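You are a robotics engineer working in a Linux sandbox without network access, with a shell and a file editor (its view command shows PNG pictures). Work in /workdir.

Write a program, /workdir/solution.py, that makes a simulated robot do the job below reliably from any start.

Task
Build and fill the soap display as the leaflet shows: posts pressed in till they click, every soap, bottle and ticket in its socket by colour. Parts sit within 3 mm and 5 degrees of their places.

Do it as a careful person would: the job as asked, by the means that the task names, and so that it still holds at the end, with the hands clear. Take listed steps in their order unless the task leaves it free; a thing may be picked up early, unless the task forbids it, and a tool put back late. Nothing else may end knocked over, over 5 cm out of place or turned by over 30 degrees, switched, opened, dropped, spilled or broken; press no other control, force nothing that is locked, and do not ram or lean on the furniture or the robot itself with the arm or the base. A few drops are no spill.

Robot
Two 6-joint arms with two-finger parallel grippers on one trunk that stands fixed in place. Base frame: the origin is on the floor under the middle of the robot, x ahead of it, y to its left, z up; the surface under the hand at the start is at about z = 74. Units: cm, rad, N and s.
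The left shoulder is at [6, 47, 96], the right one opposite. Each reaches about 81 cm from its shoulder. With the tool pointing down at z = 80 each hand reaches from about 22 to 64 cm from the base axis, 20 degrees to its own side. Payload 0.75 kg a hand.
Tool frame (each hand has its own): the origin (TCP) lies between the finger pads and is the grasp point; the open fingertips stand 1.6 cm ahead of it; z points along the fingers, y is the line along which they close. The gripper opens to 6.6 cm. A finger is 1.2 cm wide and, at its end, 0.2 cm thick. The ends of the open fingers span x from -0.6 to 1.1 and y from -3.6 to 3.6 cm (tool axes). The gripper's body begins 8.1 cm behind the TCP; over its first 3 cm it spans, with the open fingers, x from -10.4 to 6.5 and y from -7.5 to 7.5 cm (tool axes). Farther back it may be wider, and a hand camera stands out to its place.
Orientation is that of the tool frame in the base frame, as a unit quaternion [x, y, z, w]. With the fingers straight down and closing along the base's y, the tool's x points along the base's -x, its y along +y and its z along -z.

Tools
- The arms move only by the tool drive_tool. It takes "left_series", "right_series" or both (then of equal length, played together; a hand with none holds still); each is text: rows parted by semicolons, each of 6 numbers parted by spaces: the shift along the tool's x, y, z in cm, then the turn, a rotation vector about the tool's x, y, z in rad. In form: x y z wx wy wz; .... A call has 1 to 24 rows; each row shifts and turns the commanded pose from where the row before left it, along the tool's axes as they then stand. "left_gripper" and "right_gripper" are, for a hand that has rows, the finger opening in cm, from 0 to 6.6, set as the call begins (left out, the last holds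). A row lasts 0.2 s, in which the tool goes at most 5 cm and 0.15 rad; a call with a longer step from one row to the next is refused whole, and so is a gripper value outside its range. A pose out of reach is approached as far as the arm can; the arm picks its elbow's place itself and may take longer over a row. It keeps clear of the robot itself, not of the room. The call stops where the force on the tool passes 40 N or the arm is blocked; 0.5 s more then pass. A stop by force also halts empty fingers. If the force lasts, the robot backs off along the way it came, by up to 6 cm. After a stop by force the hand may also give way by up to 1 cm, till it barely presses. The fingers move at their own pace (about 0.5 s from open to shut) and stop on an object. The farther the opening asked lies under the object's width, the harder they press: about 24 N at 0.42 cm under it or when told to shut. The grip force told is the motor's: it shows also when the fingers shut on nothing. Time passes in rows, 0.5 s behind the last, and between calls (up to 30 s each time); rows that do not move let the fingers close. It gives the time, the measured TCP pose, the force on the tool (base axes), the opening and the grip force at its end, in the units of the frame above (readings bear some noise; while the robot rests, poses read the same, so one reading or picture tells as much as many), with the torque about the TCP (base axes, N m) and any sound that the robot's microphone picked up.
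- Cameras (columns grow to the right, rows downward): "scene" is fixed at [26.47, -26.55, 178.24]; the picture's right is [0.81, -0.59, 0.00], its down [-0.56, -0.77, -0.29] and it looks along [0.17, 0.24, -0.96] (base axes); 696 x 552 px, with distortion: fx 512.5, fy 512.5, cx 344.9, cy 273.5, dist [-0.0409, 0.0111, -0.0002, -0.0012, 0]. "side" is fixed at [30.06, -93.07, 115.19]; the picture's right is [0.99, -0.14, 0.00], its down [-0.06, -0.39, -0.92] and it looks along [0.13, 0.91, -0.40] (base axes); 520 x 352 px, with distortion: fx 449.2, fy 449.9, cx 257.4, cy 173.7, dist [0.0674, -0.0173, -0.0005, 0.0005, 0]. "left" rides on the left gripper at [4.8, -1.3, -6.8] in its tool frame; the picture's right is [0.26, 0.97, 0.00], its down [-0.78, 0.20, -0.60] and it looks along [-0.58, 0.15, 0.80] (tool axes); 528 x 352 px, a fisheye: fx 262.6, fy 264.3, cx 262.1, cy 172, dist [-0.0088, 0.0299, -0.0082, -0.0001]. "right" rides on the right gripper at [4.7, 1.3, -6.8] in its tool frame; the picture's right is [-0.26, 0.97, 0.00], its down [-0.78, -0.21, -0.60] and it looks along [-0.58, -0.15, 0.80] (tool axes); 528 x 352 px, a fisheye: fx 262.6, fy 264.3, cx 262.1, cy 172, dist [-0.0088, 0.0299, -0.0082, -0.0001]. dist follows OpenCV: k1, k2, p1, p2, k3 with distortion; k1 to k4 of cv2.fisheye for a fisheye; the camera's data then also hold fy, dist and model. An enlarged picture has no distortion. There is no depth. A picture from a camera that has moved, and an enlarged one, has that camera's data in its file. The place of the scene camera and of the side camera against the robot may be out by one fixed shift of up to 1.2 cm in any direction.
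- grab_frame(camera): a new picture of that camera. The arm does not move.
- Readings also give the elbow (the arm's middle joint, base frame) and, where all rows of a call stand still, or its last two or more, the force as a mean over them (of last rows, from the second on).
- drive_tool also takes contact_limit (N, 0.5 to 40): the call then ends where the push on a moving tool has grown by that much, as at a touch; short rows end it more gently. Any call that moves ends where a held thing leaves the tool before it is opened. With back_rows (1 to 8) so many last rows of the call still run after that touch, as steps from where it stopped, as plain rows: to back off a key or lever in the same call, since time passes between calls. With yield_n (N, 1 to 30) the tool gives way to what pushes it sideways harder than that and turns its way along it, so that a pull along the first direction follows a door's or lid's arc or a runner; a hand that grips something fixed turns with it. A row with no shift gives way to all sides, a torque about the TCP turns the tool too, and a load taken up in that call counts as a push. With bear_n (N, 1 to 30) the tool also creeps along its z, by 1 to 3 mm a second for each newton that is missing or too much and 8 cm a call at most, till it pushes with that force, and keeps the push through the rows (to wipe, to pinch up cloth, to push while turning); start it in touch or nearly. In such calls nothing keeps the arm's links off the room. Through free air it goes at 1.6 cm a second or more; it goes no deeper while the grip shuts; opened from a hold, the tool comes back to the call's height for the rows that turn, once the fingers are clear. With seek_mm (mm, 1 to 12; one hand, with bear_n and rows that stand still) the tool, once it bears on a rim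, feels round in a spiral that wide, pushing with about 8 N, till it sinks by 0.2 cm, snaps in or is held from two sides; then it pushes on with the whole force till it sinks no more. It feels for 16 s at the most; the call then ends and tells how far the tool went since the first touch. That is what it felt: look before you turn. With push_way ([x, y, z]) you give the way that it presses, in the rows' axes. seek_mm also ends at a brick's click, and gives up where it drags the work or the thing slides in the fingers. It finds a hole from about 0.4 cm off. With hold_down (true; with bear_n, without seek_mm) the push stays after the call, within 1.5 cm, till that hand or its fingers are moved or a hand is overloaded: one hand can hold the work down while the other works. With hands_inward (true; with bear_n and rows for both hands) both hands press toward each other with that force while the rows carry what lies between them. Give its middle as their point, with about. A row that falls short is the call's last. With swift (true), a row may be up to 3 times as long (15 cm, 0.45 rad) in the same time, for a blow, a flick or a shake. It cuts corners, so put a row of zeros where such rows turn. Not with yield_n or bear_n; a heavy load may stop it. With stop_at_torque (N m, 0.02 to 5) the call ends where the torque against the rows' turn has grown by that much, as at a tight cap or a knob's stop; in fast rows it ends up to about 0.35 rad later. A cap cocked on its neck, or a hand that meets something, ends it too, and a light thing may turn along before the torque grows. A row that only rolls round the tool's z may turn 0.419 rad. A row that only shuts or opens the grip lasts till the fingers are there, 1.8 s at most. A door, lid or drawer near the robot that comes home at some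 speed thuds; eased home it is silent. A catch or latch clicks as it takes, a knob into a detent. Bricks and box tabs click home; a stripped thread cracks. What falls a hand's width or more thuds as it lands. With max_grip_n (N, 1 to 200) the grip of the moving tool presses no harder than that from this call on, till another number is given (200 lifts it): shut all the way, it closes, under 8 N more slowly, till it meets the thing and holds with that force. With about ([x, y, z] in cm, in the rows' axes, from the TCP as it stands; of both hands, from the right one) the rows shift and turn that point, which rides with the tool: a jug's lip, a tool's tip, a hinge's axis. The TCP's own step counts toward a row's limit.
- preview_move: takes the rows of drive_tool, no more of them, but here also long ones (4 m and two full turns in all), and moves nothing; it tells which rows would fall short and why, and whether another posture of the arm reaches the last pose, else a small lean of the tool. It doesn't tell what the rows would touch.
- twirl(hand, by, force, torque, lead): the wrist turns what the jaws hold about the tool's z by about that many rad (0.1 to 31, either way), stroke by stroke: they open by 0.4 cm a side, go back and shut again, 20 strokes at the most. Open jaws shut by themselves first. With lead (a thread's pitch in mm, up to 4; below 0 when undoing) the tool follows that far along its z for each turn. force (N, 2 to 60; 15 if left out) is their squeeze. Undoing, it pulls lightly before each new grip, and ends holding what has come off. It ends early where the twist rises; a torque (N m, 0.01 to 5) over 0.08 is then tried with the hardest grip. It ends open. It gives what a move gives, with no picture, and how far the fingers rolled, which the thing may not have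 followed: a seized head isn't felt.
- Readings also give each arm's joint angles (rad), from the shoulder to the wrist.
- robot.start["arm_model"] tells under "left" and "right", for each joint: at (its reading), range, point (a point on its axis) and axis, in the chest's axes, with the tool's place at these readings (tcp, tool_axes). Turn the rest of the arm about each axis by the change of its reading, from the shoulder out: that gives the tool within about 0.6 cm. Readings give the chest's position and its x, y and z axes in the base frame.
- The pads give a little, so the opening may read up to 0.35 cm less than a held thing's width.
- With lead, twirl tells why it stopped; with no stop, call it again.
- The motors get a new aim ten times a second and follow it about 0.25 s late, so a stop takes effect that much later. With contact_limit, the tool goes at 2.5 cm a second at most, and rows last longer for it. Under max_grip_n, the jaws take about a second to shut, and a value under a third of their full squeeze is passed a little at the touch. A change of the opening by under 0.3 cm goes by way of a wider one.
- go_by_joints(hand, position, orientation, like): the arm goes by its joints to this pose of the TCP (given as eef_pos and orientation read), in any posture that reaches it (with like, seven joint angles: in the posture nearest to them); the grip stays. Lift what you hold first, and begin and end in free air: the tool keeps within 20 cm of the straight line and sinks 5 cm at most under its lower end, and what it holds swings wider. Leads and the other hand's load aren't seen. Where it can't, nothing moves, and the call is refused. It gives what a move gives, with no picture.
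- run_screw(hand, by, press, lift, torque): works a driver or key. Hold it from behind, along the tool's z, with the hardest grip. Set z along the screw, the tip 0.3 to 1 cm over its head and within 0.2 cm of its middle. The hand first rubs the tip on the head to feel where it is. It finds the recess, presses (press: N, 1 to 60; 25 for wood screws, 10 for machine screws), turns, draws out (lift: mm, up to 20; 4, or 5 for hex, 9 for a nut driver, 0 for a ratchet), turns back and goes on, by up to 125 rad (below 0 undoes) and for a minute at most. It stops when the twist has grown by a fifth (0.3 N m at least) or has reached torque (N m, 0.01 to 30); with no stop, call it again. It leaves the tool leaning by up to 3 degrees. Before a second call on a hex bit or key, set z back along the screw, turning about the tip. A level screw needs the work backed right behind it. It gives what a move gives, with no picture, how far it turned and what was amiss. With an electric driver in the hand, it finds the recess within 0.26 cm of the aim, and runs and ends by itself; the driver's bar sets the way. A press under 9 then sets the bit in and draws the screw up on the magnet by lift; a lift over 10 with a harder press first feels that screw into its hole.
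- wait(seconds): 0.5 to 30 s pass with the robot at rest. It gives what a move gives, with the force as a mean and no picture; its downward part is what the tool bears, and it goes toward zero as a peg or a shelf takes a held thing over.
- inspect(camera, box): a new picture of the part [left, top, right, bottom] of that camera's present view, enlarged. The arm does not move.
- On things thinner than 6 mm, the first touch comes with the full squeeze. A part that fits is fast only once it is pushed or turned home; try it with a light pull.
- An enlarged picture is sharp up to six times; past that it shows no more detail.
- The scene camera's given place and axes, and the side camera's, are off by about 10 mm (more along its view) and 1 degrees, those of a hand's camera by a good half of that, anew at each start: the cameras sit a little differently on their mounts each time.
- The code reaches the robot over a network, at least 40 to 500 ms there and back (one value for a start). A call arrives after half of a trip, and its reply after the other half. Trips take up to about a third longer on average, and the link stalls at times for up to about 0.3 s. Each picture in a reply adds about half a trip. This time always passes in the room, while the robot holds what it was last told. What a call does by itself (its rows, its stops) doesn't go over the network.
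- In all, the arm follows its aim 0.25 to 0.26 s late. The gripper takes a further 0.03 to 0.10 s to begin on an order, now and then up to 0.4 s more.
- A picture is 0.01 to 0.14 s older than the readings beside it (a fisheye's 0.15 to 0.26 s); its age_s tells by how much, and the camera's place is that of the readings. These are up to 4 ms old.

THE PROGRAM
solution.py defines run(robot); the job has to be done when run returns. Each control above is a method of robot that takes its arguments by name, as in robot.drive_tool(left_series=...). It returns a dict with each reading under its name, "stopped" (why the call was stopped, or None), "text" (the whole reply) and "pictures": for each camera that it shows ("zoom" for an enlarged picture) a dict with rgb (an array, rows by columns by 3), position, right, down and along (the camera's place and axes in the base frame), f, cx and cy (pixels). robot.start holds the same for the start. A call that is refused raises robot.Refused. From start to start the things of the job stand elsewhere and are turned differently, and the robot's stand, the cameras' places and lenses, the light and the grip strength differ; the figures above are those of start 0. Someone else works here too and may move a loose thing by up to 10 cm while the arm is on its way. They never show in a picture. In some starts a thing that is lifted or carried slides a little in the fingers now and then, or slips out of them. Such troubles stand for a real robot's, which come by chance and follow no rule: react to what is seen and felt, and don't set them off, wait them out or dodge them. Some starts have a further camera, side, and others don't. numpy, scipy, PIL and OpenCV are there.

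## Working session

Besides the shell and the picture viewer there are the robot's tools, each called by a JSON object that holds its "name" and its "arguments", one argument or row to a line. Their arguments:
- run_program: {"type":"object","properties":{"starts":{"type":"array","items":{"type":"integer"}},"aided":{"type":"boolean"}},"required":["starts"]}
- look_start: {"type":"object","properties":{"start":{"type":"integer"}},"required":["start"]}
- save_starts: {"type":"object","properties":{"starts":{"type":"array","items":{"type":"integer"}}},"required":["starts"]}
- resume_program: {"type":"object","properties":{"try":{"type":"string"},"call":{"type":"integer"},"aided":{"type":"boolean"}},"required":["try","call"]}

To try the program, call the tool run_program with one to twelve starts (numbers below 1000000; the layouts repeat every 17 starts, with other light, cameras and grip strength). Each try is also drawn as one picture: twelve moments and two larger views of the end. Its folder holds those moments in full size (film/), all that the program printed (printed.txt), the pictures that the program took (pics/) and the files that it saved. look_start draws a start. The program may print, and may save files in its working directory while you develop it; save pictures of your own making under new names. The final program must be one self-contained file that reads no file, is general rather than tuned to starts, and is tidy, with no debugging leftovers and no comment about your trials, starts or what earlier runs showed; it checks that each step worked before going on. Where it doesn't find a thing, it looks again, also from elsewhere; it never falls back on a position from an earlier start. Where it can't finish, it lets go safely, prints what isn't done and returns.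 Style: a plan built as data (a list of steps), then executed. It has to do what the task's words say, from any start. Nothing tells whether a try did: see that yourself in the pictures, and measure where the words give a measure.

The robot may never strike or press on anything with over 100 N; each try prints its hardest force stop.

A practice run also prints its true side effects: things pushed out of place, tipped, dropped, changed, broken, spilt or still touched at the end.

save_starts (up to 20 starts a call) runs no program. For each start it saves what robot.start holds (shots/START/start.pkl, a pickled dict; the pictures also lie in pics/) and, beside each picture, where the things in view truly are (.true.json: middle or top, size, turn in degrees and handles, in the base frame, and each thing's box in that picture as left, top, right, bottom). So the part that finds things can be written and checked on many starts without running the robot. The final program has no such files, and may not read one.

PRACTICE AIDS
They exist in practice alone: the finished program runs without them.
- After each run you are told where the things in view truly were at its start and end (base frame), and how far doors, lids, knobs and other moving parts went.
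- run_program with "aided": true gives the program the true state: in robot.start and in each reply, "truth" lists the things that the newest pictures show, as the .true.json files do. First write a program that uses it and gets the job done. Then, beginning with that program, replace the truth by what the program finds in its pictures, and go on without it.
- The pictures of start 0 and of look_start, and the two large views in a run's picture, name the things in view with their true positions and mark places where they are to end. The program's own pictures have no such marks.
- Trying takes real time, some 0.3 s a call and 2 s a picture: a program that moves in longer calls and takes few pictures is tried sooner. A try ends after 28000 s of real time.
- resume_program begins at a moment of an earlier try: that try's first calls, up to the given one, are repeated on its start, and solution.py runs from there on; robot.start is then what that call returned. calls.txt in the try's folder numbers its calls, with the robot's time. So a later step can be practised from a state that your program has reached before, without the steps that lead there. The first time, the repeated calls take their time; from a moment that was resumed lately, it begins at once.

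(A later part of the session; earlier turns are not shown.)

{"name": "run_program", "arguments": {
  "starts": [187,188,190,192,194,196,198,199,200,201,202,203],
  "aided": true
}}

```text
start 187: the program ran to its end; ended at 1471 s after 1192 calls; force stops 0; side effects: none; picture: runs/019_start187/film.png
truly, at the start (base frame, cm): display base middle [50.8, -6.6, 75.1], turned -87.0 degrees; shelf support middle [35.2, -40.3, 74.6], turned 117.0 degrees; shelf support middle [45.7, -45.1, 74.6], turned 84.0 degrees; bottle shelf middle [33.6, -6.9, 74.9], turned 98.0 degrees; header board middle [58.0, -38.0, 77.9], turned -90.0 degrees; pink soap box middle [43.2, 24.6, 77.3], turned -72.0 degrees; pink price ticket middle [36.7, 12.5, 76.1], turned -90.0 degrees; yellow soap box middle [33.3, 23.5, 77.3], turned 20.0 degrees; yellow price ticket middle [48.1, 12.5, 76.1], turned -90.0 degrees; green soap box middle [56.1, 20.0, 77.3], turned 130.0 degrees; green price ticket middle [40.5, 12.5, 76.1], turned -90.0 degrees; blue soap box middle [63.4, 5.3, 77.3], turned -116.0 degrees; blue price ticket middle [32.9, 12.5, 76.1], turned -90.0 degrees; purple soap box middle [49.8, 25.5, 77.3], turned 37.0 degrees; purple price ticket middle [44.3, 12.5, 76.1], turned -90.0 degrees; orange hand wash bottle middle [62.4, 27.3, 78.6], turned 4.0 degrees
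truly, at the end (base frame, cm): display base middle [42.3, -3.9, 75.1], turned -172.0 degrees; shelf support middle [30.5, -8.2, 78.9], turned 8.0 degrees; shelf support middle [54.9, -4.8, 78.9], turned 8.0 degrees; bottle shelf middle [42.7, -6.5, 82.6], turned 8.0 degrees; header board middle [43.5, -10.4, 99.0], turned -172.0 degrees; pink soap box middle [53.0, 0.5, 78.3], turned -172.0 degrees; pink price ticket middle [52.5, 4.3, 76.7], turned -172.0 degrees; yellow soap box middle [47.5, -0.2, 78.3], turned 8.0 degrees; yellow price ticket middle [46.9, 3.5, 76.7], turned -172.0 degrees; green soap box middle [42.0, -1.0, 78.3], turned 8.0 degrees; green price ticket middle [41.4, 2.7, 76.7], turned -172.0 degrees; blue soap box middle [36.4, -1.8, 78.3], turned -172.0 degrees; blue price ticket middle [35.8, 1.9, 76.7], turned 8.0 degrees; purple soap box middle [30.9, -2.6, 78.3], turned 8.0 degrees; purple price ticket middle [30.3, 1.1, 76.7], turned -172.0 degrees; orange hand wash bottle middle [34.7, -7.8, 86.9], turned 52.0 degrees

start 188: the program ran to its end; ended at 840 s after 651 calls; force stops 0; side effects: none; picture: runs/019_start188/film.png
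truly, at the start (base frame, cm): display base middle [52.9, -9.6, 75.1], turned -96.0 degrees; shelf support middle [35.0, -42.9, 74.6], turned 92.0 degrees; shelf support middle [55.4, -46.2, 74.6], turned 75.0 degrees; bottle shelf middle [36.0, -10.3, 74.9], turned -87.0 degrees; header board middle [63.0, -38.0, 77.9], turned -90.0 degrees; pink soap box middle [59.7, 16.3, 77.3], turned 165.0 degrees; pink price ticket middle [41.7, 12.5, 76.1], turned -90.0 degrees; yellow soap box middle [31.8, 10.5, 77.3], turned -71.0 degrees; yellow price ticket middle [53.1, 12.5, 76.1], turned -90.0 degrees; green soap box middle [66.7, 24.6, 77.3], turned -49.0 degrees; green price ticket middle [45.5, 12.5, 76.1], turned -90.0 degrees; blue soap box middle [56.3, 23.0, 77.3], turned 98.0 degrees; blue price ticket middle [37.9, 12.5, 76.1], turned -90.0 degrees; purple soap box middle [66.3, 9.1, 77.3], turned -57.0 degrees; purple price ticket middle [49.3, 12.5, 76.1], turned -90.0 degrees; orange hand wash bottle middle [51.8, 34.0, 78.6], turned 101.0 degrees
truly, at the end (base frame, cm): display base middle [41.4, -1.5, 75.1], turned -171.0 degrees; shelf support middle [29.7, -6.0, 78.9], turned 9.0 degrees; shelf support middle [53.9, -2.2, 78.9], turned 9.0 degrees; bottle shelf middle [41.9, -4.1, 82.6], turned -171.0 degrees; header board middle [42.3, -8.1, 99.0], turned -171.0 degrees; pink soap box middle [59.7, 16.3, 77.3], turned 165.0 degrees; pink price ticket middle [41.7, 12.5, 76.1], turned -90.0 degrees; yellow soap box middle [31.6, 10.9, 77.3], turned -73.0 degrees; yellow price ticket middle [53.1, 12.5, 76.1], turned -90.0 degrees; green soap box middle [66.7, 24.6, 77.3], turned -49.0 degrees; green price ticket middle [45.5, 12.5, 76.1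], turned -90.0 degrees; blue soap box middle [56.3, 23.0, 77.3], turned 98.0 degrees; blue price ticket middle [37.9, 12.5, 76.1], turned -90.0 degrees; purple soap box middle [66.3, 9.1, 77.3], turned -57.0 degrees; purple price ticket middle [49.3, 12.5, 76.1], turned -90.0 degrees; orange hand wash bottle middle [51.8, 34.0, 78.6], turned 101.0 degrees

start 190: the program ran to its end; ended at 1964 s after 1252 calls; force stops 0; side effects: none; picture: runs/019_start190/film.png
truly, at the start (base frame, cm): display base middle [53.5, -4.0, 75.1], turned -90.0 degrees; shelf support middle [35.6, -38.8, 74.6], turned 74.0 degrees; shelf support middle [50.3, -39.7, 74.6], turned 72.0 degrees; bottle shelf middle [34.3, -2.3, 74.9], turned -91.0 degrees; header board middle [58.0, -33.0, 77.9], turned -90.0 degrees; pink soap box middle [65.2, 35.3, 77.3], turned -60.0 degrees; pink price ticket middle [36.7, 17.5, 76.1], turned -90.0 degrees; yellow soap box middle [29.3, 36.1, 77.3], turned -7.0 degrees; yellow price ticket middle [48.1, 17.5, 76.1], turned -90.0 degrees; green soap box middle [58.1, 18.6, 77.3], turned -121.0 degrees; green price ticket middle [40.5, 17.5, 76.1], turned -90.0 degrees; blue soap box middle [41.2, 9.2, 77.3], turned 83.0 degrees; blue price ticket middle [32.9, 17.5, 76.1], turned -90.0 degrees; purple soap box middle [62.6, 29.4, 77.3], turned -22.0 degrees; purple price ticket middle [44.3, 17.5, 76.1], turned -90.0 degrees; orange hand wash bottle middle [42.5, 35.4, 78.6], turned 135.0 degrees
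truly, at the end (base frame, cm): display base middle [48.2, -3.8, 75.1], turned -116.0 degrees; shelf support middle [45.1, -15.9, 78.9], turned 64.0 degrees; shelf support middle [56.0, 6.1, 78.9], turned 64.0 degrees; bottle shelf middle [50.5, -4.9, 82.6], turned -116.0 degrees; header board middle [54.0, -6.8, 99.0], turned -116.0 degrees; pink soap box middle [50.5, 7.5, 78.3], turned -116.0 degrees; pink price ticket middle [47.1, 9.2, 76.7], turned 64.0 degrees; yellow soap box middle [48.1, 2.6, 78.3], turned 64.0 degrees; yellow price ticket middle [44.7, 4.2, 76.7], turned -116.0 degrees; green soap box middle [45.6, -2.5, 78.3], turned -116.0 degrees; green price ticket middle [42.2, -0.8, 76.7], turned 64.0 degrees; blue soap box middle [43.1, -7.6, 78.3], turned 64.0 degrees; blue price ticket middle [39.7, -5.9, 76.7], turned 64.0 degrees; purple soap box middle [40.7, -12.5, 78.3], turned -116.0 degrees; purple price ticket middle [43.2, 17.2, 77.1], turned 112.0 degrees; orange hand wash bottle middle [54.1, 2.3, 86.9], turned -143.0 degrees

start 192: the program ran to its end; ended at 717 s after 453 calls; force stops 0; side effects: none; picture: runs/019_start192/film.png
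truly, at the start (base frame, cm): display base middle [49.5, -3.5, 75.1], turned -90.0 degrees; shelf support middle [31.7, -38.6, 74.6], turned 111.0 degrees; shelf support middle [46.1, -37.9, 74.6], turned 73.0 degrees; bottle shelf middle [30.9, -1.0, 74.9], turned -94.0 degrees; header board middle [58.0, -33.0, 77.9], turned -90.0 degrees; pink soap box middle [51.2, 26.1, 77.3], turned 115.0 degrees; pink price ticket middle [36.7, 17.5, 76.1], turned -90.0 degrees; yellow soap box middle [30.3, 28.7, 77.3], turned -8.0 degrees; yellow price ticket middle [48.1, 17.5, 76.1], turned -90.0 degrees; green soap box middle [65.3, 3.1, 77.3], turned -133.0 degrees; green price ticket middle [40.5, 17.5, 76.1], turned -90.0 degrees; blue soap box middle [67.0, 9.6, 77.3], turned -128.0 degrees; blue price ticket middle [32.9, 17.5, 76.1], turned -90.0 degrees; purple soap box middle [45.3, 27.9, 77.3], turned -69.0 degrees; purple price ticket middle [44.3, 17.5, 76.1], turned -90.0 degrees; orange hand wash bottle middle [55.9, 37.7, 78.6], turned -90.0 degrees
truly, at the end (base frame, cm): display base middle [43.1, -4.2, 75.1], turned -116.0 degrees; shelf support middle [40.1, -16.4, 78.9], turned 64.0 degrees; shelf support middle [50.9, 5.7, 78.9], turned 64.0 degrees; bottle shelf middle [45.5, -5.3, 82.6], turned -116.0 degrees; header board middle [49.1, -7.0, 99.0], turned -116.0 degrees; pink soap box middle [51.2, 26.1, 77.3], turned 115.0 degrees; pink price ticket middle [36.7, 17.5, 76.1], turned -90.0 degrees; yellow soap box middle [30.3, 28.7, 77.3], turned -8.0 degrees; yellow price ticket middle [48.1, 17.5, 76.1], turned -90.0 degrees; green soap box middle [65.3, 3.1, 77.3], turned -133.0 degrees; green price ticket middle [40.5, 17.5, 76.1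], turned -90.0 degrees; blue soap box middle [67.0, 9.6, 77.3], turned -128.0 degrees; blue price ticket middle [32.9, 17.5, 76.1], turned -90.0 degrees; purple soap box middle [45.3, 27.9, 77.3], turned -69.0 degrees; purple price ticket middle [44.3, 17.5, 76.1], turned -90.0 degrees; orange hand wash bottle middle [49.0, 1.9, 86.9], turned -27.0 degrees

start 194: the program ran to its end; ended at 473 s after 318 calls; force stops 0; side effects: none; picture: runs/019_start194/film.png
truly, at the start (base frame, cm): display base middle [46.6, 9.0, 75.1], turned -95.0 degrees; shelf support middle [32.9, -31.5, 74.6], turned 112.0 degrees; shelf support middle [42.6, -30.2, 74.6], turned 98.0 degrees; bottle shelf middle [28.0, 3.9, 74.9], turned -91.0 degrees; header board middle [58.0, -23.0, 77.9], turned -90.0 degrees; pink soap box middle [52.8, 42.1, 77.3], turned -20.0 degrees; pink price ticket middle [36.7, 27.5, 76.1], turned -90.0 degrees; yellow soap box middle [28.9, 47.8, 77.3], turned -19.0 degrees; yellow price ticket middle [48.1, 27.5, 76.1], turned -90.0 degrees; green soap box middle [33.0, 35.3, 77.3], turned 153.0 degrees; green price ticket middle [40.5, 27.5, 76.1], turned -90.0 degrees; blue soap box middle [65.7, 19.6, 77.3], turned -139.0 degrees; blue price ticket middle [32.9, 27.5, 76.1], turned -90.0 degrees; purple soap box middle [30.0, 21.9, 77.3], turned -60.0 degrees; purple price ticket middle [44.3, 27.5, 76.1], turned -90.0 degrees; orange hand wash bottle middle [44.2, 47.5, 78.6], turned 0.0 degrees
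truly, at the end (base frame, cm): display base middle [44.3, 4.0, 75.1], turned -113.0 degrees; shelf support middle [51.5, 14.3, 78.9], turned -113.0 degrees; shelf support middle [41.9, -8.4, 78.9], turned 67.0 degrees; bottle shelf middle [46.7, 2.9, 82.6], turned -113.0 degrees; header board middle [58.0, -23.0, 77.9], turned -90.0 degrees; pink soap box middle [52.8, 42.1, 77.3], turned -20.0 degrees; pink price ticket middle [36.7, 27.5, 76.1], turned -90.0 degrees; yellow soap box middle [28.9, 47.8, 77.3], turned -19.0 degrees; yellow price ticket middle [48.1, 27.5, 76.1], turned -90.0 degrees; green soap box middle [33.0, 35.3, 77.3], turned 153.0 degrees; green price ticket middle [40.5, 27.5, 76.1], turned -90.0 degrees; blue soap box middle [65.7, 19.6, 77.3], turned -139.0 degrees; blue price ticket middle [32.9, 27.5, 76.1], turned -90.0 degrees; purple soap box middle [30.0, 21.9, 77.3], turned -60.0 degrees; purple price ticket middle [44.3, 27.5, 76.1], turned -90.0 degrees; orange hand wash bottle middle [44.2, 47.5, 78.6], turned 0.0 degrees

start 196: the program ran to its end; ended at 1740 s after 1219 calls; force stops 0; side effects: none; picture: runs/019_start196/film.png
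truly, at the start (base frame, cm): display base middle [49.8, 3.4, 75.1], turned 98.0 degrees; shelf support middle [34.9, -37.8, 74.6], turned 76.0 degrees; shelf support middle [50.4, -34.8, 74.6], turned 117.0 degrees; bottle shelf middle [31.8, -0.5, 74.9], turned 77.0 degrees; header board middle [58.0, -28.0, 77.9], turned -90.0 degrees; pink soap box middle [56.5, 28.2, 77.3], turned 82.0 degrees; pink price ticket middle [36.7, 22.5, 76.1], turned -90.0 degrees; yellow soap box middle [29.7, 43.5, 77.3], turned -19.0 degrees; yellow price ticket middle [48.1, 22.5, 76.1], turned -90.0 degrees; green soap box middle [41.2, 31.9, 77.3], turned -130.0 degrees; green price ticket middle [40.5, 22.5, 76.1], turned -90.0 degrees; blue soap box middle [30.4, 29.2, 77.3], turned 166.0 degrees; blue price ticket middle [32.9, 22.5, 76.1], turned -90.0 degrees; purple soap box middle [49.8, 30.2, 77.3], turned -51.0 degrees; purple price ticket middle [44.3, 22.5, 76.1], turned -90.0 degrees; orange hand wash bottle middle [44.6, 39.7, 78.6], turned -80.0 degrees
truly, at the end (base frame, cm): display base middle [38.1, 8.8, 75.1], turned 180.0 degrees; shelf support middle [25.8, 6.2, 78.9], turned 0.0 degrees; shelf support middle [50.4, 6.1, 78.9], turned 180.0 degrees; bottle shelf middle [38.1, 6.1, 82.6], turned 180.0 degrees; header board middle [38.1, 2.2, 99.0], turned 180.0 degrees; pink soap box middle [49.4, 11.6, 78.3], turned -1.0 degrees; pink price ticket middle [49.3, 15.4, 76.7], turned 0.0 degrees; yellow soap box middle [43.8, 11.6, 78.3], turned 180.0 degrees; yellow price ticket middle [43.8, 15.4, 76.7], turned 180.0 degrees; green soap box middle [38.2, 11.7, 78.3], turned 180.0 degrees; green price ticket middle [38.1, 15.5, 76.7], turned 0.0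 degrees; blue soap box middle [32.6, 11.7, 78.3], turned 180.0 degrees; blue price ticket middle [32.6, 15.5, 76.7], turned 0.0 degrees; purple soap box middle [26.9, 11.7, 78.3], turned 180.0 degrees; purple price ticket middle [27.0, 15.5, 76.7], turned 180.0 degrees; orange hand wash bottle middle [46.2, 6.0, 86.9], turned -60.0 degrees

start 198: the program ran to its end; ended at 936 s after 669 calls; force stops 0; side effects: none; picture: runs/019_start198/film.png
truly, at the start (base frame, cm): display base middle [58.8, -3.7, 75.1], turned -90.0 degrees; shelf support middle [38.8, -40.2, 74.6], turned 90.0 degrees; shelf support middle [55.7, -39.9, 74.6], turned 56.0 degrees; bottle shelf middle [43.4, -2.9, 74.9], turned -80.0 degrees; header board middle [63.0, -33.0, 77.9], turned -90.0 degrees; pink soap box middle [33.8, 3.2, 77.3], turned -87.0 degrees; pink price ticket middle [41.7, 17.5, 76.1], turned -90.0 degrees; yellow soap box middle [54.9, 24.4, 77.3], turned 130.0 degrees; yellow price ticket middle [53.1, 17.5, 76.1], turned -90.0 degrees; green soap box middle [69.4, 17.1, 77.3], turned -91.0 degrees; green price ticket middle [45.5, 17.5, 76.1], turned -90.0 degrees; blue soap box middle [40.3, 28.5, 77.3], turned -126.0 degrees; blue price ticket middle [37.9, 17.5, 76.1], turned -90.0 degrees; purple soap box middle [47.9, 31.2, 77.3], turned -167.0 degrees; purple price ticket middle [49.3, 17.5, 76.1], turned -90.0 degrees; orange hand wash bottle middle [56.0, 31.2, 78.6], turned -116.0 degrees
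truly, at the end (base frame, cm): display base middle [45.5, 2.2, 75.1], turned -175.0 degrees; shelf support middle [57.9, 0.8, 78.9], turned 5.0 degrees; shelf support middle [33.5, -1.6, 78.9], turned 6.0 degrees; bottle shelf middle [45.7, -0.4, 82.6], turned -174.0 degrees; header board middle [46.2, -4.3, 99.0], turned -174.0 degrees; pink soap box middle [47.5, -37.9, 77.3], turned -95.0 degrees; pink price ticket middle [41.7, 17.5, 76.1], turned -90.0 degrees; yellow soap box middle [54.9, 24.4, 77.3], turned 130.0 degrees; yellow price ticket middle [53.1, 17.5, 76.1], turned -90.0 degrees; green soap box middle [69.4, 17.1, 77.3], turned -91.0 degrees; green price ticket middle [45.5, 17.5, 76.1], turned -90.0 degrees; blue soap box middle [40.3, 28.5, 77.3], turned -126.0 degrees; blue price ticket middle [37.9, 17.5, 76.1], turned -90.0 degrees; purple soap box middle [47.9, 31.2, 77.3], turned -167.0 degrees; purple price ticket middle [49.3, 17.5, 76.1], turned -90.0 degrees; orange hand wash bottle middle [56.0, 31.2, 78.6], turned -116.0 degrees

start 199: the program ran to its end; ended at 1560 s after 1010 calls; force stops 0; side effects: none; picture: runs/019_start199/film.png
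truly, at the start (base frame, cm): display base middle [47.4, 4.5, 75.1], turned 91.0 degrees; shelf support middle [34.7, -31.8, 74.6], turned 98.0 degrees; shelf support middle [42.4, -31.0, 74.6], turned 86.0 degrees; bottle shelf middle [31.2, 0.0, 74.9], turned -88.0 degrees; header board middle [58.0, -28.0, 77.9], turned -90.0 degrees; pink soap box middle [61.1, 4.9, 77.3], turned 150.0 degrees; pink price ticket middle [36.7, 22.5, 76.1], turned -90.0 degrees; yellow soap box middle [57.1, 27.8, 77.3], turned -138.0 degrees; yellow price ticket middle [48.1, 22.5, 76.1], turned -90.0 degrees; green soap box middle [60.6, 15.8, 77.3], turned -97.0 degrees; green price ticket middle [40.5, 22.5, 76.1], turned -90.0 degrees; blue soap box middle [35.4, 33.5, 77.3], turned 95.0 degrees; blue price ticket middle [32.9, 22.5, 76.1], turned -90.0 degrees; purple soap box middle [43.3, 33.3, 77.3], turned 36.0 degrees; purple price ticket middle [44.3, 22.5, 76.1], turned -90.0 degrees; orange hand wash bottle middle [46.9, 39.3, 78.6], turned 97.0 degrees
truly, at the end (base frame, cm): display base middle [41.3, 7.2, 75.1], turned 170.0 degrees; shelf support middle [28.7, 6.8, 78.9], turned 170.0 degrees; shelf support middle [52.9, 2.3, 78.9], turned 170.0 degrees; bottle shelf middle [40.8, 4.5, 82.6], turned -10.0 degrees; header board middle [40.1, 0.7, 99.0], turned 170.0 degrees; pink soap box middle [52.9, 8.0, 78.3], turned -10.0 degrees; pink price ticket middle [53.5, 11.7, 76.7], turned -10.0 degrees; yellow soap box middle [47.3, 9.0, 78.3], turned 169.0 degrees; yellow price ticket middle [48.0, 12.7, 76.7], turned 170.0 degrees; green soap box middle [41.8, 10.0, 78.3], turned 170.0 degrees; green price ticket middle [42.4, 13.7, 76.7], turned -10.0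 degrees; blue soap box middle [36.3, 11.0, 78.3], turned 169.0 degrees; blue price ticket middle [36.9, 14.7, 76.7], turned -10.0 degrees; purple soap box middle [30.8, 12.0, 78.3], turned -10.0 degrees; purple price ticket middle [31.4, 15.8, 76.7], turned 170.0 degrees; orange hand wash bottle middle [48.8, 2.9, 86.9], turned 108.0 degrees

start 200: the program ran to its end; ended at 806 s after 476 calls; force stops 0; side effects: none; picture: runs/019_start200/film.png
truly, at the start (base frame, cm): display base middle [54.8, 0.5, 75.1], turned 85.0 degrees; shelf support middle [38.5, -36.9, 74.6], turned 112.0 degrees; shelf support middle [51.9, -34.2, 74.6], turned 113.0 degrees; bottle shelf middle [36.7, 0.8, 74.9], turned 95.0 degrees; header board middle [63.0, -28.0, 77.9], turned -90.0 degrees; pink soap box middle [66.0, 21.0, 77.3], turned -34.0 degrees; pink price ticket middle [41.7, 22.5, 76.1], turned -90.0 degrees; yellow soap box middle [37.5, 32.9, 77.3], turned 5.0 degrees; yellow price ticket middle [53.1, 22.5, 76.1], turned -90.0 degrees; green soap box middle [62.9, 27.1, 77.3], turned -142.0 degrees; green price ticket middle [45.5, 22.5, 76.1], turned -90.0 degrees; blue soap box middle [45.5, 30.5, 77.3], turned -51.0 degrees; blue price ticket middle [37.9, 22.5, 76.1], turned -90.0 degrees; purple soap box middle [54.8, 27.3, 77.3], turned -1.0 degrees; purple price ticket middle [49.3, 22.5, 76.1], turned -90.0 degrees; orange hand wash bottle middle [61.8, 40.0, 78.6], turned 69.0 degrees
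truly, at the end (base frame, cm): display base middle [55.9, -6.1, 75.1], turned 99.0 degrees; shelf support middle [51.5, 2.0, 76.8], turned -15.0 degrees; shelf support middle [55.3, -18.6, 78.9], turned 99.0 degrees; bottle shelf middle [37.0, 7.7, 75.9], turned 4.0 degrees; header board middle [63.0, -30.6, 77.9], turned -90.0 degrees; pink soap box middle [66.0, 21.0, 77.3], turned -34.0 degrees; pink price ticket middle [41.7, 22.5, 76.1], turned -90.0 degrees; yellow soap box middle [37.5, 32.9, 77.3], turned 5.0 degrees; yellow price ticket middle [53.1, 22.5, 76.1], turned -90.0 degrees; green soap box middle [62.9, 27.1, 77.3], turned -142.0 degrees; green price ticket middle [45.5, 22.5, 76.1], turned -90.0 degrees; blue soap box middle [45.5, 30.5, 77.3], turned -51.0 degrees; blue price ticket middle [37.9, 22.5, 76.1], turned -90.0 degrees; purple soap box middle [54.8, 27.3, 77.3], turned -1.0 degrees; purple price ticket middle [49.3, 22.5, 76.1], turned -90.0 degrees; orange hand wash bottle middle [61.8, 40.0, 78.6], turned 69.0 degrees

start 201: the program ran to its end; ended at 1763 s after 1036 calls; force stops 0; side effects: none; picture: runs/019_start201/film.png
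truly, at the start (base frame, cm): display base middle [48.7, -3.8, 75.1], turned -91.0 degrees; shelf support middle [34.1, -42.8, 74.6], turned 130.0 degrees; shelf support middle [52.0, -38.3, 74.6], turned 84.0 degrees; bottle shelf middle [32.2, -4.1, 74.9], turned -88.0 degrees; header board middle [58.0, -33.0, 77.9], turned -90.0 degrees; pink soap box middle [57.2, 24.5, 77.3], turned -78.0 degrees; pink price ticket middle [36.7, 17.5, 76.1], turned -90.0 degrees; yellow soap box middle [59.4, 17.9, 77.3], turned 56.0 degrees; yellow price ticket middle [48.1, 17.5, 76.1], turned -90.0 degrees; green soap box middle [48.8, 25.9, 77.3], turned -139.0 degrees; green price ticket middle [40.5, 17.5, 76.1], turned -90.0 degrees; blue soap box middle [40.3, 29.3, 77.3], turned -124.0 degrees; blue price ticket middle [32.9, 17.5, 76.1], turned -90.0 degrees; purple soap box middle [53.2, 17.7, 77.3], turned 41.0 degrees; purple price ticket middle [44.3, 17.5, 76.1], turned -90.0 degrees; orange hand wash bottle middle [50.8, 33.3, 78.6], turned -3.0 degrees
truly, at the end (base frame, cm): display base middle [41.3, -3.7, 75.1], turned -124.0 degrees; shelf support middle [36.5, -15.3, 78.9], turned 56.0 degrees; shelf support middle [50.3, 5.0, 78.9], turned 56.0 degrees; bottle shelf middle [43.4, -5.2, 82.6], turned -124.0 degrees; header board middle [46.7, -7.4, 99.0], turned -124.0 degrees; pink soap box middle [45.3, 7.2, 78.3], turned -124.0 degrees; pink price ticket middle [42.0, 9.3, 76.7], turned 56.0 degrees; yellow soap box middle [42.1, 2.6, 78.3], turned 55.0 degrees; yellow price ticket middle [38.9, 4.7, 76.7], turned -124.0 degrees; green soap box middle [38.9, -2.1, 78.3], turned -124.0 degrees; green price ticket middle [35.7, 0.1, 76.7],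 turned -124.0 degrees; blue soap box middle [35.8, -6.6, 78.3], turned 56.0 degrees; blue price ticket middle [32.6, -4.6, 76.7], turned 56.0 degrees; purple soap box middle [32.6, -11.4, 78.3], turned 55.0 degrees; purple price ticket middle [29.4, -9.2, 76.7], turned -124.0 degrees; orange hand wash bottle middle [38.8, -12.0, 86.9], turned 73.0 degrees

start 202: the program ran to its end; ended at 1584 s after 931 calls; force stops 0; side effects: none; picture: runs/019_start202/film.png
truly, at the start (base frame, cm): display base middle [56.5, -7.4, 75.1], turned -81.0 degrees; shelf support middle [37.8, -44.5, 74.6], turned 86.0 degrees; shelf support middle [51.6, -42.6, 74.6], turned 95.0 degrees; bottle shelf middle [37.6, -10.6, 74.9], turned -75.0 degrees; header board middle [63.0, -38.0, 77.9], turned -90.0 degrees; pink soap box middle [49.9, 24.9, 77.3], turned 72.0 degrees; pink price ticket middle [41.7, 12.5, 76.1], turned -90.0 degrees; yellow soap box middle [39.1, 24.1, 77.3], turned 88.0 degrees; yellow price ticket middle [53.1, 12.5, 76.1], turned -90.0 degrees; green soap box middle [68.1, 23.8, 77.3], turned -137.0 degrees; green price ticket middle [45.5, 12.5, 76.1], turned -90.0 degrees; blue soap box middle [63.6, 11.5, 77.3], turned 12.0 degrees; blue price ticket middle [37.9, 12.5, 76.1], turned -90.0 degrees; purple soap box middle [61.3, 18.8, 77.3], turned -144.0 degrees; purple price ticket middle [49.3, 12.5, 76.1], turned -90.0 degrees; orange hand wash bottle middle [55.7, 25.4, 78.6], turned 84.0 degrees
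truly, at the end (base frame, cm): display base middle [44.5, -3.2, 75.1], turned -168.0 degrees; shelf support middle [33.0, -8.3, 78.9], turned 12.0 degrees; shelf support middle [57.0, -3.1, 78.9], turned 12.0 degrees; bottle shelf middle [45.1, -5.7, 82.6], turned 12.0 degrees; header board middle [45.8, -9.6, 99.0], turned -168.0 degrees; pink soap box middle [54.9, 2.1, 78.3], turned 12.0 degrees; pink price ticket middle [54.0, 5.7, 76.7], turned -168.0 degrees; yellow soap box middle [49.4, 0.8, 78.3], turned 12.0 degrees; yellow price ticket middle [48.6, 4.5, 76.7], turned -169.0 degrees; green soap box middle [44.0, -0.4, 78.3], turned -168.0 degrees; green price ticket middle [43.1, 3.4, 76.7], turned -168.0 degrees; blue soap box middle [38.4, -1.5, 78.3], turned 12.0 degrees; blue price ticket middle [37.6, 2.2, 76.7], turned -168.0 degrees; purple soap box middle [32.9, -2.7, 78.3], turned -168.0 degrees; purple price ticket middle [32.2, 1.1, 76.7], turned -168.0 degrees; orange hand wash bottle middle [37.2, -7.5, 86.9], turned 154.0 degrees

start 203: the program ran to its end; ended at 1359 s after 924 calls; force stops 0; side effects: none; picture: runs/019_start203/film.png
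truly, at the start (base frame, cm): display base middle [44.3, -9.3, 75.1], turned -93.0 degrees; shelf support middle [30.6, -43.2, 74.6], turned 94.0 degrees; shelf support middle [43.3, -44.4, 74.6], turned 116.0 degrees; bottle shelf middle [28.8, -5.3, 74.9], turned -84.0 degrees; header board middle [53.0, -38.0, 77.9], turned -90.0 degrees; pink soap box middle [37.1, 30.9, 77.3], turned 40.0 degrees; pink price ticket middle [31.7, 12.5, 76.1], turned -90.0 degrees; yellow soap box middle [49.9, 9.4, 77.3], turned 178.0 degrees; yellow price ticket middle [43.1, 12.5, 76.1], turned -90.0 degrees; green soap box middle [54.6, 16.7, 77.3], turned 87.0 degrees; green price ticket middle [35.5, 12.5, 76.1], turned -90.0 degrees; blue soap box middle [55.5, 31.7, 77.3], turned -15.0 degrees; blue price ticket middle [27.9, 12.5, 76.1], turned -90.0 degrees; purple soap box middle [37.3, 21.7, 77.3], turned 1.0 degrees; purple price ticket middle [39.3, 12.5, 76.1], turned -90.0 degrees; orange hand wash bottle middle [46.4, 24.6, 78.6], turned 80.0 degrees
truly, at the end (base frame, cm): display base middle [40.0, -3.3, 75.1], turned -170.0 degrees; shelf support middle [52.5, -3.7, 78.9], turned 10.0 degrees; shelf support middle [28.3, -7.9, 78.9], turned 10.0 degrees; bottle shelf middle [40.5, -5.8, 82.6], turned -170.0 degrees; header board middle [41.2, -9.7, 99.0], turned -170.0 degrees; pink soap box middle [50.6, 1.4, 78.3], turned 10.0 degrees; pink price ticket middle [49.9, 5.2, 76.7], turned 10.0 degrees; yellow soap box middle [45.1, 0.5, 78.3], turned 10.0 degrees; yellow price ticket middle [44.3, 4.3, 76.7], turned -170.0 degrees; green soap box middle [39.5, -0.4, 78.3], turned 10.0 degrees; green price ticket middle [38.9, 3.3, 76.7], turned 10.0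 degrees; blue soap box middle [34.0, -1.4, 78.3], turned 10.0 degrees; blue price ticket middle [33.4, 2.4, 76.7], turned 10.0 degrees; purple soap box middle [28.4, -2.3, 78.3], turned -170.0 degrees; purple price ticket middle [27.9, 1.4, 76.7], turned -170.0 degrees; orange hand wash bottle middle [32.5, -7.3, 86.9], turned -49.0 degrees
```

```bash
cd /workdir; dev/sm 019 | cut -c1-220
```

```text
## 019_start187 real 2423
  1176 DONE; undone: []
## 019_start188 real 1436
  637 orange bottle is no longer where it was.
  TypeError: can't multiply sequence by non-int of type 'numpy.bool'
  648 DONE; undone: [('orange', 'bottle'), ('white', 'bottle'), ('white', 'bottle'), ('orange', 'bottle'), ('pin
## 019_start190 real 2879
  1201   !! row 5 (row 5: joint 5 at its end (1 is at the shoulder); short by 0.2 cm and 0.087 rad)
  1207   !! row 4 (row 4: joint 5 at its end (1 is at the shoulder); short by 1.1 cm and 0.017 rad)
  1207 left arm fell short.
  TypeError: can't multiply sequence by non-int of type 'numpy.bool'
  1241 DONE; undone: [('purple', 'ticket')]
## 019_start192 real 1159
  431 white bottle is no longer where it was.
  TypeError: can't multiply sequence by non-int of type 'numpy.bool'
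  450 DONE; undone: [('white', 'bottle'), ('orange', 'bottle'), ('pink', 'soap'), ('yellow', 'soap'), ('green', 
## 019_start194 real 892
  85 fingers did not close on the wood base as they should.
  307   !! row 2 (row 2: the arm is stretched; short by 3.2 cm and 0.0 rad)
  307 left arm fell short.
  TypeError: can't multiply sequence by non-int of type 'numpy.bool'
  317 DONE; undone: [('white', 'post'), ('white', 'post'), ('teal', 'header'), ('orange', 'bottle'), ('white', '
## 019_start196 real 2587
  1212 DONE; undone: []
## 019_start198 real 1501
  645 white bottle is no longer where it was.
  TypeError: can't multiply sequence by non-int of type 'numpy.bool'
  665 DONE; undone: [('white', 'bottle'), ('orange', 'bottle'), ('pink', 'soap'), ('yellow', 'soap'), ('green', 
## 019_start199 real 2301
  998 DONE; undone: []
## 019_start200 real 1246
  435   !! row 18 (row 18: joint 5 at its end (1 is at the shoulder); short by 0.1 cm and 0.07 rad)
  440   !! row 4 (row 4: joint 5 at its end (1 is at the shoulder); short by 0.8 cm and 0.017 rad)
  440 left arm fell short.
  442 Backing off, as the left arm finds no free way.
  443   !! row 1 (row 1: joint 5 at its end (1 is at the shoulder); short by 0.8 cm and 0.017 rad)
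  443 Backing off, as the left arm finds no free way.
  444   !! row 1 (row 1: joint 5 at its end (1 is at the shoulder); short by 1.1 cm and 0.017 rad)
  TypeError: can't multiply sequence by non-int of type 'numpy.bool'
  471 DONE; undone: [('wood', 'support'), ('wood', 'shelf'), ('white', 'post'), ('white', 'post'), ('teal', 'hea
## 019_start201 real 2593
  1028 DONE; undone: []
## 019_start202 real 2250
  919 DONE; undone: []
## 019_start203 real 2055
  911 DONE; undone: []
```

```bash
cd /workdir && grep -B14 TypeError runs/019_start188/log.txt | cut -c1-200; cat src/h_bench.py; cat dev/lr dev/tr dev/st
```

```text
    return self.take_stock(suspects)
           ~~~~~~~~~~~~~~~^^^^^^^^^^
  File "solution.py", line 1926, in take_stock
    if not any(self.find(thing, view) for view in itertools.chain([top], self.other_overviews(thing))):
           ~~~^^^^^^^^^^^^^^^^^^^^^^^^^^^^^^^^^^^^^^^^^^^^^^^^^^^^^^^^^^^^^^^^^^^^^^^^^^^^^^^^^^^^^^^^
  File "solution.py", line 1926, in <genexpr>
    if not any(self.find(thing, view) for view in itertools.chain([top], self.other_overviews(thing))):
               ~~~~~~~~~^^^^^^^^^^^^^
  File "solution.py", line 1941, in find
    for guesses in bench.guesses(top, thing):
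                   ~~~~~~~~~~~~~^^^^^^^^^^^^
  File "solution.py", line 1281, in guesses
    + borne(dropped[:1] * (thing.kind in HOLDER_DEPTHS), 1.8) + seats + leaning * (halves.max() < 5))
                                                                        ~~~~~~~~^~~~~~~~~~~~~~~~~~~~
TypeError: can't multiply sequence by non-int of type 'numpy.bool'


# ---------------------------------------------------------------- what is known of the bench

COLOURS = ["pink", "yellow", "green", "blue", "purple"]  # the leaflet's order, from the left
IN_HOLDER, HOLDER_DEPTHS = TABLE + 0.4, {"header": 1.6, "ticket": 1.0}

# what to look for, large things first: kind, paint, and how it is laid out
INVENTORY = ([("leaflet", "white", rot(-0.53 * EX), TABLE + 1), ("base", "wood", UPRIGHT, TABLE),
              ("shelf", "wood", UPRIGHT, TABLE), ("header", "teal", UPRIGHT, IN_HOLDER)]
             + [("support", "wood", ON_SIDE, TABLE)] * 2
             + [("soap", colour, UPRIGHT, TABLE) for colour in COLOURS]
             + [("bottle", colour, UPRIGHT, TABLE) for colour in ("orange", "orange", "white", "white")]
             + [("post", "white", ON_FACE, TABLE)] * 2 + [("rack", "dark", UPRIGHT, TABLE)]
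             + [("ticket", colour, UPRIGHT, IN_HOLDER) for colour in COLOURS])

# the ways in which a part can come to rest
RESTS = {"soap": [UPRIGHT, ON_FACE, ON_SIDE], "bottle": [UPRIGHT, ON_FACE], "ticket": [UPRIGHT, ON_FACE],
         "support": [ON_SIDE, ON_FACE], "post": [ON_FACE, ON_SIDE], "shelf": [UPRIGHT, ON_FACE, UPTURNED],
         "header": [UPRIGHT, ON_FACE]}


def on_its_level(thing, shift, turn):
    """The covariance of a thing that may lie somewhat shifted and turned, but neither higher nor tilted."""
    turn = 0.002 if thing.shape.drums and abs(thing.T[2, 2]) > 0.9 else turn
    return spread([shift, shift, 0.02], [0.002, 0.002, turn], pose(thing.middle()), thing.T[:3, 3])


def end_for_end(thing, T):
    corners = thing.corners(T)
    return turned(T, math.pi * EZ, (corners.max(0) + corners.min(0)) / 2)


class SceneCamera:
    def __init__(self, robot):
        self.robot = robot
        self.whole = View(robot.start["pictures"]["scene"])

    def picture(self, frame=None):
        if frame is None:
            view = View(self.robot.grab_frame(camera="scene")["pictures"]["scene"], self.whole.grey)
        else:
            view = View(self.robot.inspect(camera="scene", box=frame)["pictures"]["zoom"], self.whole.grey)
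        view.T = self.whole.T
        return view

    def close_up(self, points):
        """An enlarged picture round some points, or None where they are out of view."""
        if self.whole.shows(self.whole.project(points)).mean() < 0.5:
            return None
        return self.picture(self.whole.frame_round(points, self.whole.size))

    def overview(self):
        """The whole view, sharpened where the arms can reach."""
        tiles = [(x, y, TABLE) + CORNERS * (12, 16, 0) for x in (34, 58) for y in (-32, 0, 32)]
        return Overview([view for view in [self.picture(), *map(self.close_up, tiles)] if view])


class Bench:
    def __init__(self, robot):
        self.scene = SceneCamera(robot)
        self.things, self.missing, self.clutter, self.seated = [], [], [], {}

    def all(self, kind):
        return [thing for thing in self.things if thing.kind == kind]

    def lookalikes(self, thing):
        return [other for other in self.things
                if other is not thing and (other.kind == "leaflet" or set(other.paints) & set(thing.paints))]

    def survey(self):
        """Find everything, and the scene camera's true height and tilt."""
        top = self.scene.overview()
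        self.things, self.missing = [], []
        for kind, paint, R, level in INVENTORY:
            thing = Thing(kind, paint)
            where = top.seen & ~top.covered(self.lookalikes(thing))
            if kind == "ticket":
                where &= top.covered(self.all("rack"), 2.5)
            found = top.match(thing, [(R, level)], where & ((top.x < 82) | (kind == "leaflet")))
            if found and found[0][0] > 0.15:
                thing.T = found[0][1]
                self.things.append(thing)
            elif kind in ("leaflet", "base", "header", "rack"):
                raise Trouble(f"the {thing} is not to be seen")
            else:
                thing.T = self.base.T
                self.missing.append(thing)
            if kind == "base":
                self.base = thing
                self.level_camera(top)
        header, = self.all("header")
        free = {thing: on_its_level(thing, 0.5, 0.08) for thing in self.things}
        free.update({top: spread([0.01, 0.01, 1], [0.02, 0.02, 1e-4]), self.things[0]: spread(1.5, 0.1)})
        Fit([top], self.things, free, self.things, reaches=(9, 5, 3))
        self.things.append(Thing("stand", "dark", shifted(header.T, (TABLE - IN_HOLDER) * EZ)))
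        straight_down = pose(self.scene.whole.T[:3, 3], np.c_[-EY, -EX, -EZ])
        self.scene.whole.T, self.scene.whole.grey = top.T @ inv(straight_down) @ self.scene.whole.T, top.grey
        self.top = top
        corners = np.vstack([thing.corners() for thing in self.things[1:]])
        self.near_edge, self.left_edge = corners[:, 0].min(), corners[:, 1].max()
        self.clutter = top.clutter(top.seen & ~top.covered(self.things, 1.5) & (top.x > self.near_edge)
                                   & (top.x < 78) & (top.y < self.left_edge))
        for thing in self.all("support"):
            if thing.T[1, 2] > 0:  # its ends look alike; the one on the right counts as its top
                thing.T = end_for_end(thing, thing.T)
        for thing in self.all("post"):
            self.tell_ends(thing, self.scene.close_up(thing.corners()), on_its_level(thing, 0.4, 0.04))

    def locate(self, views, thing, covariance, caution=0.002):
        """Adjust a thing to some pictures; give the share of its contour that they bear out."""
        priors = {body: body.T for body in (thing, *views)}
        free = {view: spread(0.08, 0.002) for view in views if len(views) > 1}
        search(thing, covariance, contours(views, [thing], self.things), caution)
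        fit = Fit(views, [thing], {thing: covariance, **free}, self.things, priors)
        if not isinstance(views[0], Overview): snap(fit, views, "s")
        for view in views:
            view.T = priors[view]
        return fit.support(thing)[0]

    def locate_display(self, views, shift, turn):
        search(self.base, on_its_level(self.base, shift, turn), contours(views, self.display(), self.things))
        self.follow_base()
        share = self.locate(views, self.base, on_its_level(self.base, 0.2, 0.02))
        self.follow_base()
        return share

    def find_display(self, top):
        """Find the base in an overview, also if it has been moved far."""
        was = self.base.T
        fits = [(self.locate_display([top], 1.0, 0.1), self.base.T)]
        if fits[0][0] < 0.7:
            starts = [T for _, T in top.match(self.base, [(UPRIGHT, TABLE)], top.seen & (top.x < 82), 2)]
            starts += [end_for_end(self.base, T) for T in starts] + [shifted(was, 3 * about_z(a)[:, 0]) for a in range(6)]
            for self.base.T in starts:
                self.follow_base()
                fits.append((self.locate_display([top], 1.5, 0.15), self.base.T))
        self.base.T = max(fits, key=lambda fit: fit[0])[1]
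        self.follow_base()

    def guesses(self, top, thing):
        """For each place where an overview may show a missing part, the poses in which it could lie there."""
        tops = [part.corners()[:, 2].max() for kind in ("base", "shelf", "rack") for part in self.all(kind)]
        levels, taken = {TABLE, *np.round(tops, 1)}, [step for _, step in self.done()]
        where = top.seen & ~top.covered(self.lookalikes(thing)) & (np.hypot(top.x - 40, top.y / 1.5) < 42)
        found = top.match(thing, list(itertools.product(RESTS[thing.kind], levels)), where, 40)
        dropped = [thing.resting(squared_up(thing.T[:3, :3]), thing.middle(), level) for level in (IN_HOLDER, *levels)]
        seats = [self.base.T @ pose(step.seat) for step in PLAN if step[:2] == (thing.kind, thing.paint) and step not in taken]
        leaning = [nudged(T, np.r_[0.7 * EZ, 0.45 * about_z(a)[:, 0]]) for T in seats for a in np.arange(8) * math.pi / 4]
        local, halves = stacked(thing.boxes(np.eye(4)))

        def borne(candidates, sunk):
            return [T for T in candidates if -sunk < clearance(T @ local, halves, stacked(self.obstacles())) < 0.5]

        poses = (borne([T for score, T in found if score > 0.2], 0.7) + borne([thing.T], 1.8) + borne(dropped[1:], 0.7)
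                 + borne(dropped[:1] * (thing.kind in HOLDER_DEPTHS), 1.8) + seats + leaning * (halves.max() < 5))
        poses += [end_for_end(thing, T) for T in poses if thing.kind == "post"]
        for _ in range(4):
            if poses:
                places = top.project([apply(T, thing.shape.blocks[0][0]) for T in poses])
                here = np.linalg.norm(places - places[0], axis=1) < 4 * top.SCALE
                yield list(itertools.compress(poses, here))
                poses = list(itertools.compress(poses, ~here))

    def lose(self, thing):
        self.things.remove(thing)
        self.seated.pop(thing, None)
        self.missing.append(thing)

    def done(self):
        """The seated parts, each with its step."""
        return [(thing, step) for step in PLAN for thing, T in self.seated.items() if np.allclose(T[:3, 3], step.seat)]

    def tell_ends(self, thing, view, covariance):
        """Fit a thing as it was found and turned end for end, and keep the better fit."""
        fits = []
        for thing.T in (thing.T, end_for_end(thing, thing.T)):
            fits.append((self.locate([view], thing, covariance), thing.T))
        thing.T = max(fits, key=lambda fit: fit[0])[1]
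        log("ends", thing, [round(float(f[0]), 2) for f in fits], thing.T[:3, 2])

    def level_camera(self, top):
        """Take the camera's height from the size in which it shows the base."""
        self.tell_ends(self.base, top, spread([0.6, 0.6, 2], [0.01, 0.01, 0.05]))
        rise = (TABLE + 2.2 - self.base.T[2, 3]) * EZ
        top.T, self.base.T = shifted(top.T, rise), pose(self.base.T[:3, 3] + rise, about_z(heading(self.base.T[:3, 0])))

    def display(self):
        return [self.base, *self.seated]

    def loose(self):
        return [thing for thing in self.things if thing.kind in HOLDS and thing not in self.display()]

    def standing(self, but=()):
        return self.clutter + [b for thing in self.things if thing not in but for b in thing.boxes()]

    def obstacles(self, but=()):
        return [box((15, 120), (-150, 70), (TABLE - 20, TABLE - 0.15)), BEAM_BOX] + self.standing(but)

    def overhang(self, thing, poses):
        """How far a thing at these poses would stand out of the part of the table on which the kit was laid."""
        corners = poses[..., :3, :3] @ thing.corners(np.eye(4)).T + poses[..., :3, 3:]
        return np.maximum(self.near_edge - corners[..., 0, :].min(-1), corners[..., 1, :].max(-1) - self.left_edge)

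    @contextlib.contextmanager
    def imagined(self):
        """Whatever is changed within is put back afterwards."""
        poses, seated = [thing.T for thing in self.things], dict(self.seated)
        try:
            yield
        finally:
            self.seated = seated
            for thing, T in zip(self.things, poses):
                thing.T = T

    def follow_base(self):
        for thing, T in self.seated.items():
            thing.T = self.base.T @ T
#!/bin/bash
# dev/lr run from to [width]
/workdir/dev/lg $1 | awk -v a=$2 -v b=$3 '{n=substr($1,2)+0; if(n>=a&&n<=b)print}' | sed -E 's/^\[([0-9]+) [0-9]+\]/\1/; s/-\. /0 /g; s/-\.\]/0]/g; s/\.\]/]/g; s/,//g' | cut -c1-${4:-200}
#!/usr/bin/env python3
# dev/tr run from to name-substring...: truth changes & calls
import pickle,sys,glob
f=open(glob.glob('/workdir/runs/*'+sys.argv[1])[0]+'/calls.pkl','rb');a,b=map(int,sys.argv[2:4]);last=set()
for n in range(b+1):
    try: name,k,r=pickle.load(f)
    except Exception: break
    if n<a: continue
    if len(sys.argv)==4:
        s='left' if 'left_series' in k or k.get('hand')=='left' else 'right'
        print(n,name[:5],k.get('camera') or (s[0],len(k.get(s+'_series','').split(';')),r[s+'_eef_pos'],r[s+'_ft_force'],r[s+'_gripper_width'],r.get('heard') or '',(r.get('stopped') or '')[:60]))
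    else:
        now={(t['name'],*t['centre'],t['yaw'],t['tilt']) for t in r.get('truth') or [] if any(x in t['name'] for x in sys.argv[4:])}
        if now-last: print(n,*sorted(now-last))
        last|=now
#!/usr/bin/env python3
import sys,glob,re
for d in sorted(glob.glob(f'/workdir/runs/{sys.argv[1]}_start*')):
    out=[]
    for blk in re.split(r'(?=\[\d+ \d+\] === )',open(d+'/log.txt').read())[1:]:
        h=blk.split('\n')[0].split()
        if h[3]=='slide': out.append('>');continue
        n=blk.count(' sink ')
        out.append(('~' if h[6]=='None' else '')+h[5][:2]+str(n)+('@'+h[0][1:] if n>3 else ''))
    print(d[-3:],*out)
```

```bash
cd /workdir && dev/st 019; for x in "188 625 640" "192 420 433" "198 632 647"; do set -- $x; echo "## $1"; dev/lr 019_start$1 $2 $3 200 | grep -v "^ *File\|^    "; done; grep -h " sight .*bottle" runs/019*/log.txt | awk '{print $4,$6}' | sort | tr '\n' ' '
```

```text
187 > su13@91 su2 sh1 ~po1 > > > po3 po3 he4@510 bo1 bo2 bo1 bo1 so1 so1 so1 so1 so1 ti3 ti3 ti2 ti1 ti2
188 > su8@90 su8@202 sh1 ~po1 > > po5@394 po8@470 he2 bo0
190 > su2 su1 sh3 > ~po1 po1 ~po1 po1 he1 bo1 bo1 bo1 bo1 so1 so1 so5@571 so1 ~so1 so1 ti4@733 ti2 ti2 ti1 ti21@901
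192 > su3 su1 sh1 > ~po1 po2 po1 he1 bo1 bo1 bo0
194 > ~su1 su1 su1 sh2 ~po1 > ~po1 po0
196 ~su1 su13@100 ~su1 su1 sh1 ~po1 > > > po8@434 po6@543 he3 bo1 bo1 bo1 bo1 so1 so1 so1 so2 so1 ti4@988 ti1 ti1 ti1 ti1
198 ~so1 ~sh1 > su3 su5@189 sh1 > ~po1 > > po3 po5@431 he3 bo1 bo1 bo0
199 > > su3 su2 sh2 > > ~po1 ~po1 > ~so1 > > po1 po2 he1 bo1 bo1 bo1 bo1 so1 so1 so1 so1 so1 ti2 ti1 ti1 ti1 ti1
200 > su1 ~su1 su1 sh21@187
201 > su3 ~su1 su8@163 sh2 > > ~po1 po1 po1 he2 bo1 bo1 bo1 bo1 so1 so1 so1 so9@690 so1 ti1 ti2 ti1 ti1 ti2
202 ~sh1 > su1 su1 sh1 ~po1 > > po1 po1 he1 bo1 bo1 bo1 bo1 so1 so1 so2 so1 so1 ti1 ti1 ti2 ti1 ti1
203 su1 su2 sh1 ~po1 > ~so1 > > po4@277 po1 he1 bo1 bo1 bo1 bo1 so1 so1 so1 so1 so1 ti2 ti1 ti1 ti1 ti1
## 188
628 measure [[.92 33] [.92 61]] ties [110 178] [-.019 -.049 -.001] sd [.11 .11 .03]
628 owners [[.09 -.08 -.01] [-.11 -.17 .01]] [[.62 77] [.88 87]]
628 verify teal header [.07 -.16 .09 .02 0 -.01] .931
628 saved real 1421 TRUTH header board [.1 .1 ] tilt 0
628 === carry orange bottle (-8.1 2.6 6.1 left arm .511 pad [. . 3.6] dir [. .9 -.5]
631 look right arm 500 hidden .0 dist 37.714 [.5 .5 -.7]
637 sight orange bottle .229 [.022 -.117 0]
637 PRINT Taking stock as the orange bottle is no longer where it was.
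637 saved trouble637 real 1436 TRUTH header board [.1 .1 ] tilt 0
## 192
424 measure [[.86 57] [.61 40] [.8 40]] ties [293 216 349] [-.022 .008 ] sd [.1 .09 .03]
424 owners [[-.02 .0 -.01]] [[.92 242]]
424 verify white bottle [.09 .08 . 0 . 0] .761
424 saved real 1146 
424 === carry white bottle (2.7 2.6 6.1 left arm 1.411 pad [. . 3.6] dir [-.3 .8 -.5]
425 look right arm 500 hidden .0 dist 32.248 [-.4 .6 -.6]
431 sight white bottle .224 [-.017 -.116 ]
431 PRINT Taking stock as the white bottle is no longer where it was.
431 saved trouble431 real 1159 
## 198
633 measure [[.83 30] [.6 29]] ties [146 207] [.103 .08 -.003] sd [.11 .11 .03]
633 owners [[-.08 .01 .01]] [[.85 75]]
633 gauge .711 pad [.08 -.13 4.36] turn [. .01 0] off [-.01 .01 -.06 .01 .01 ] 3.06
638 measure [[.82 37] [.7 40] [.98 44]] ties [301 194 315] [-.075 -.003 .001] sd [.1 .1 .03]
638 owners [[-.03 .0 .01]] [[.84 217]]
638 verify white bottle [.04 -.04 -.13 0 . 0] .834
638 saved real 1490 
638 === carry white bottle (2.7 2.6 6.1 left arm 1.425 pad [. . 5.2] dir [. .9 -.3]
640 look right arm 500 hidden .0 dist 28.979 [.9 .3 -.4]
645 sight white bottle .379 [.481 -.1 0]
645 PRINT Taking stock as the white bottle is no longer where it was.
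645 saved trouble645 real 1501 
orange 0.229 orange 0.643 orange 0.786 orange 0.825 orange 0.825 orange 0.825 orange 0.833 orange 0.846 orange 0.861 orange 0.873 orange 0.895 orange 0.897 orange 0.914 orange 0.917 orange 0.918 orange 0.922 orange 0.931 white 0.224 white 0.379 white 0.69 white 0.727 white 0.75 white 0.783 white 0.792 white 0.804 white 0.807 white 0.812 white 0.818 white 0.828 white 0.842 white 0.86 white 0.873 white 0.875 white 0.889 white 0.911 
```

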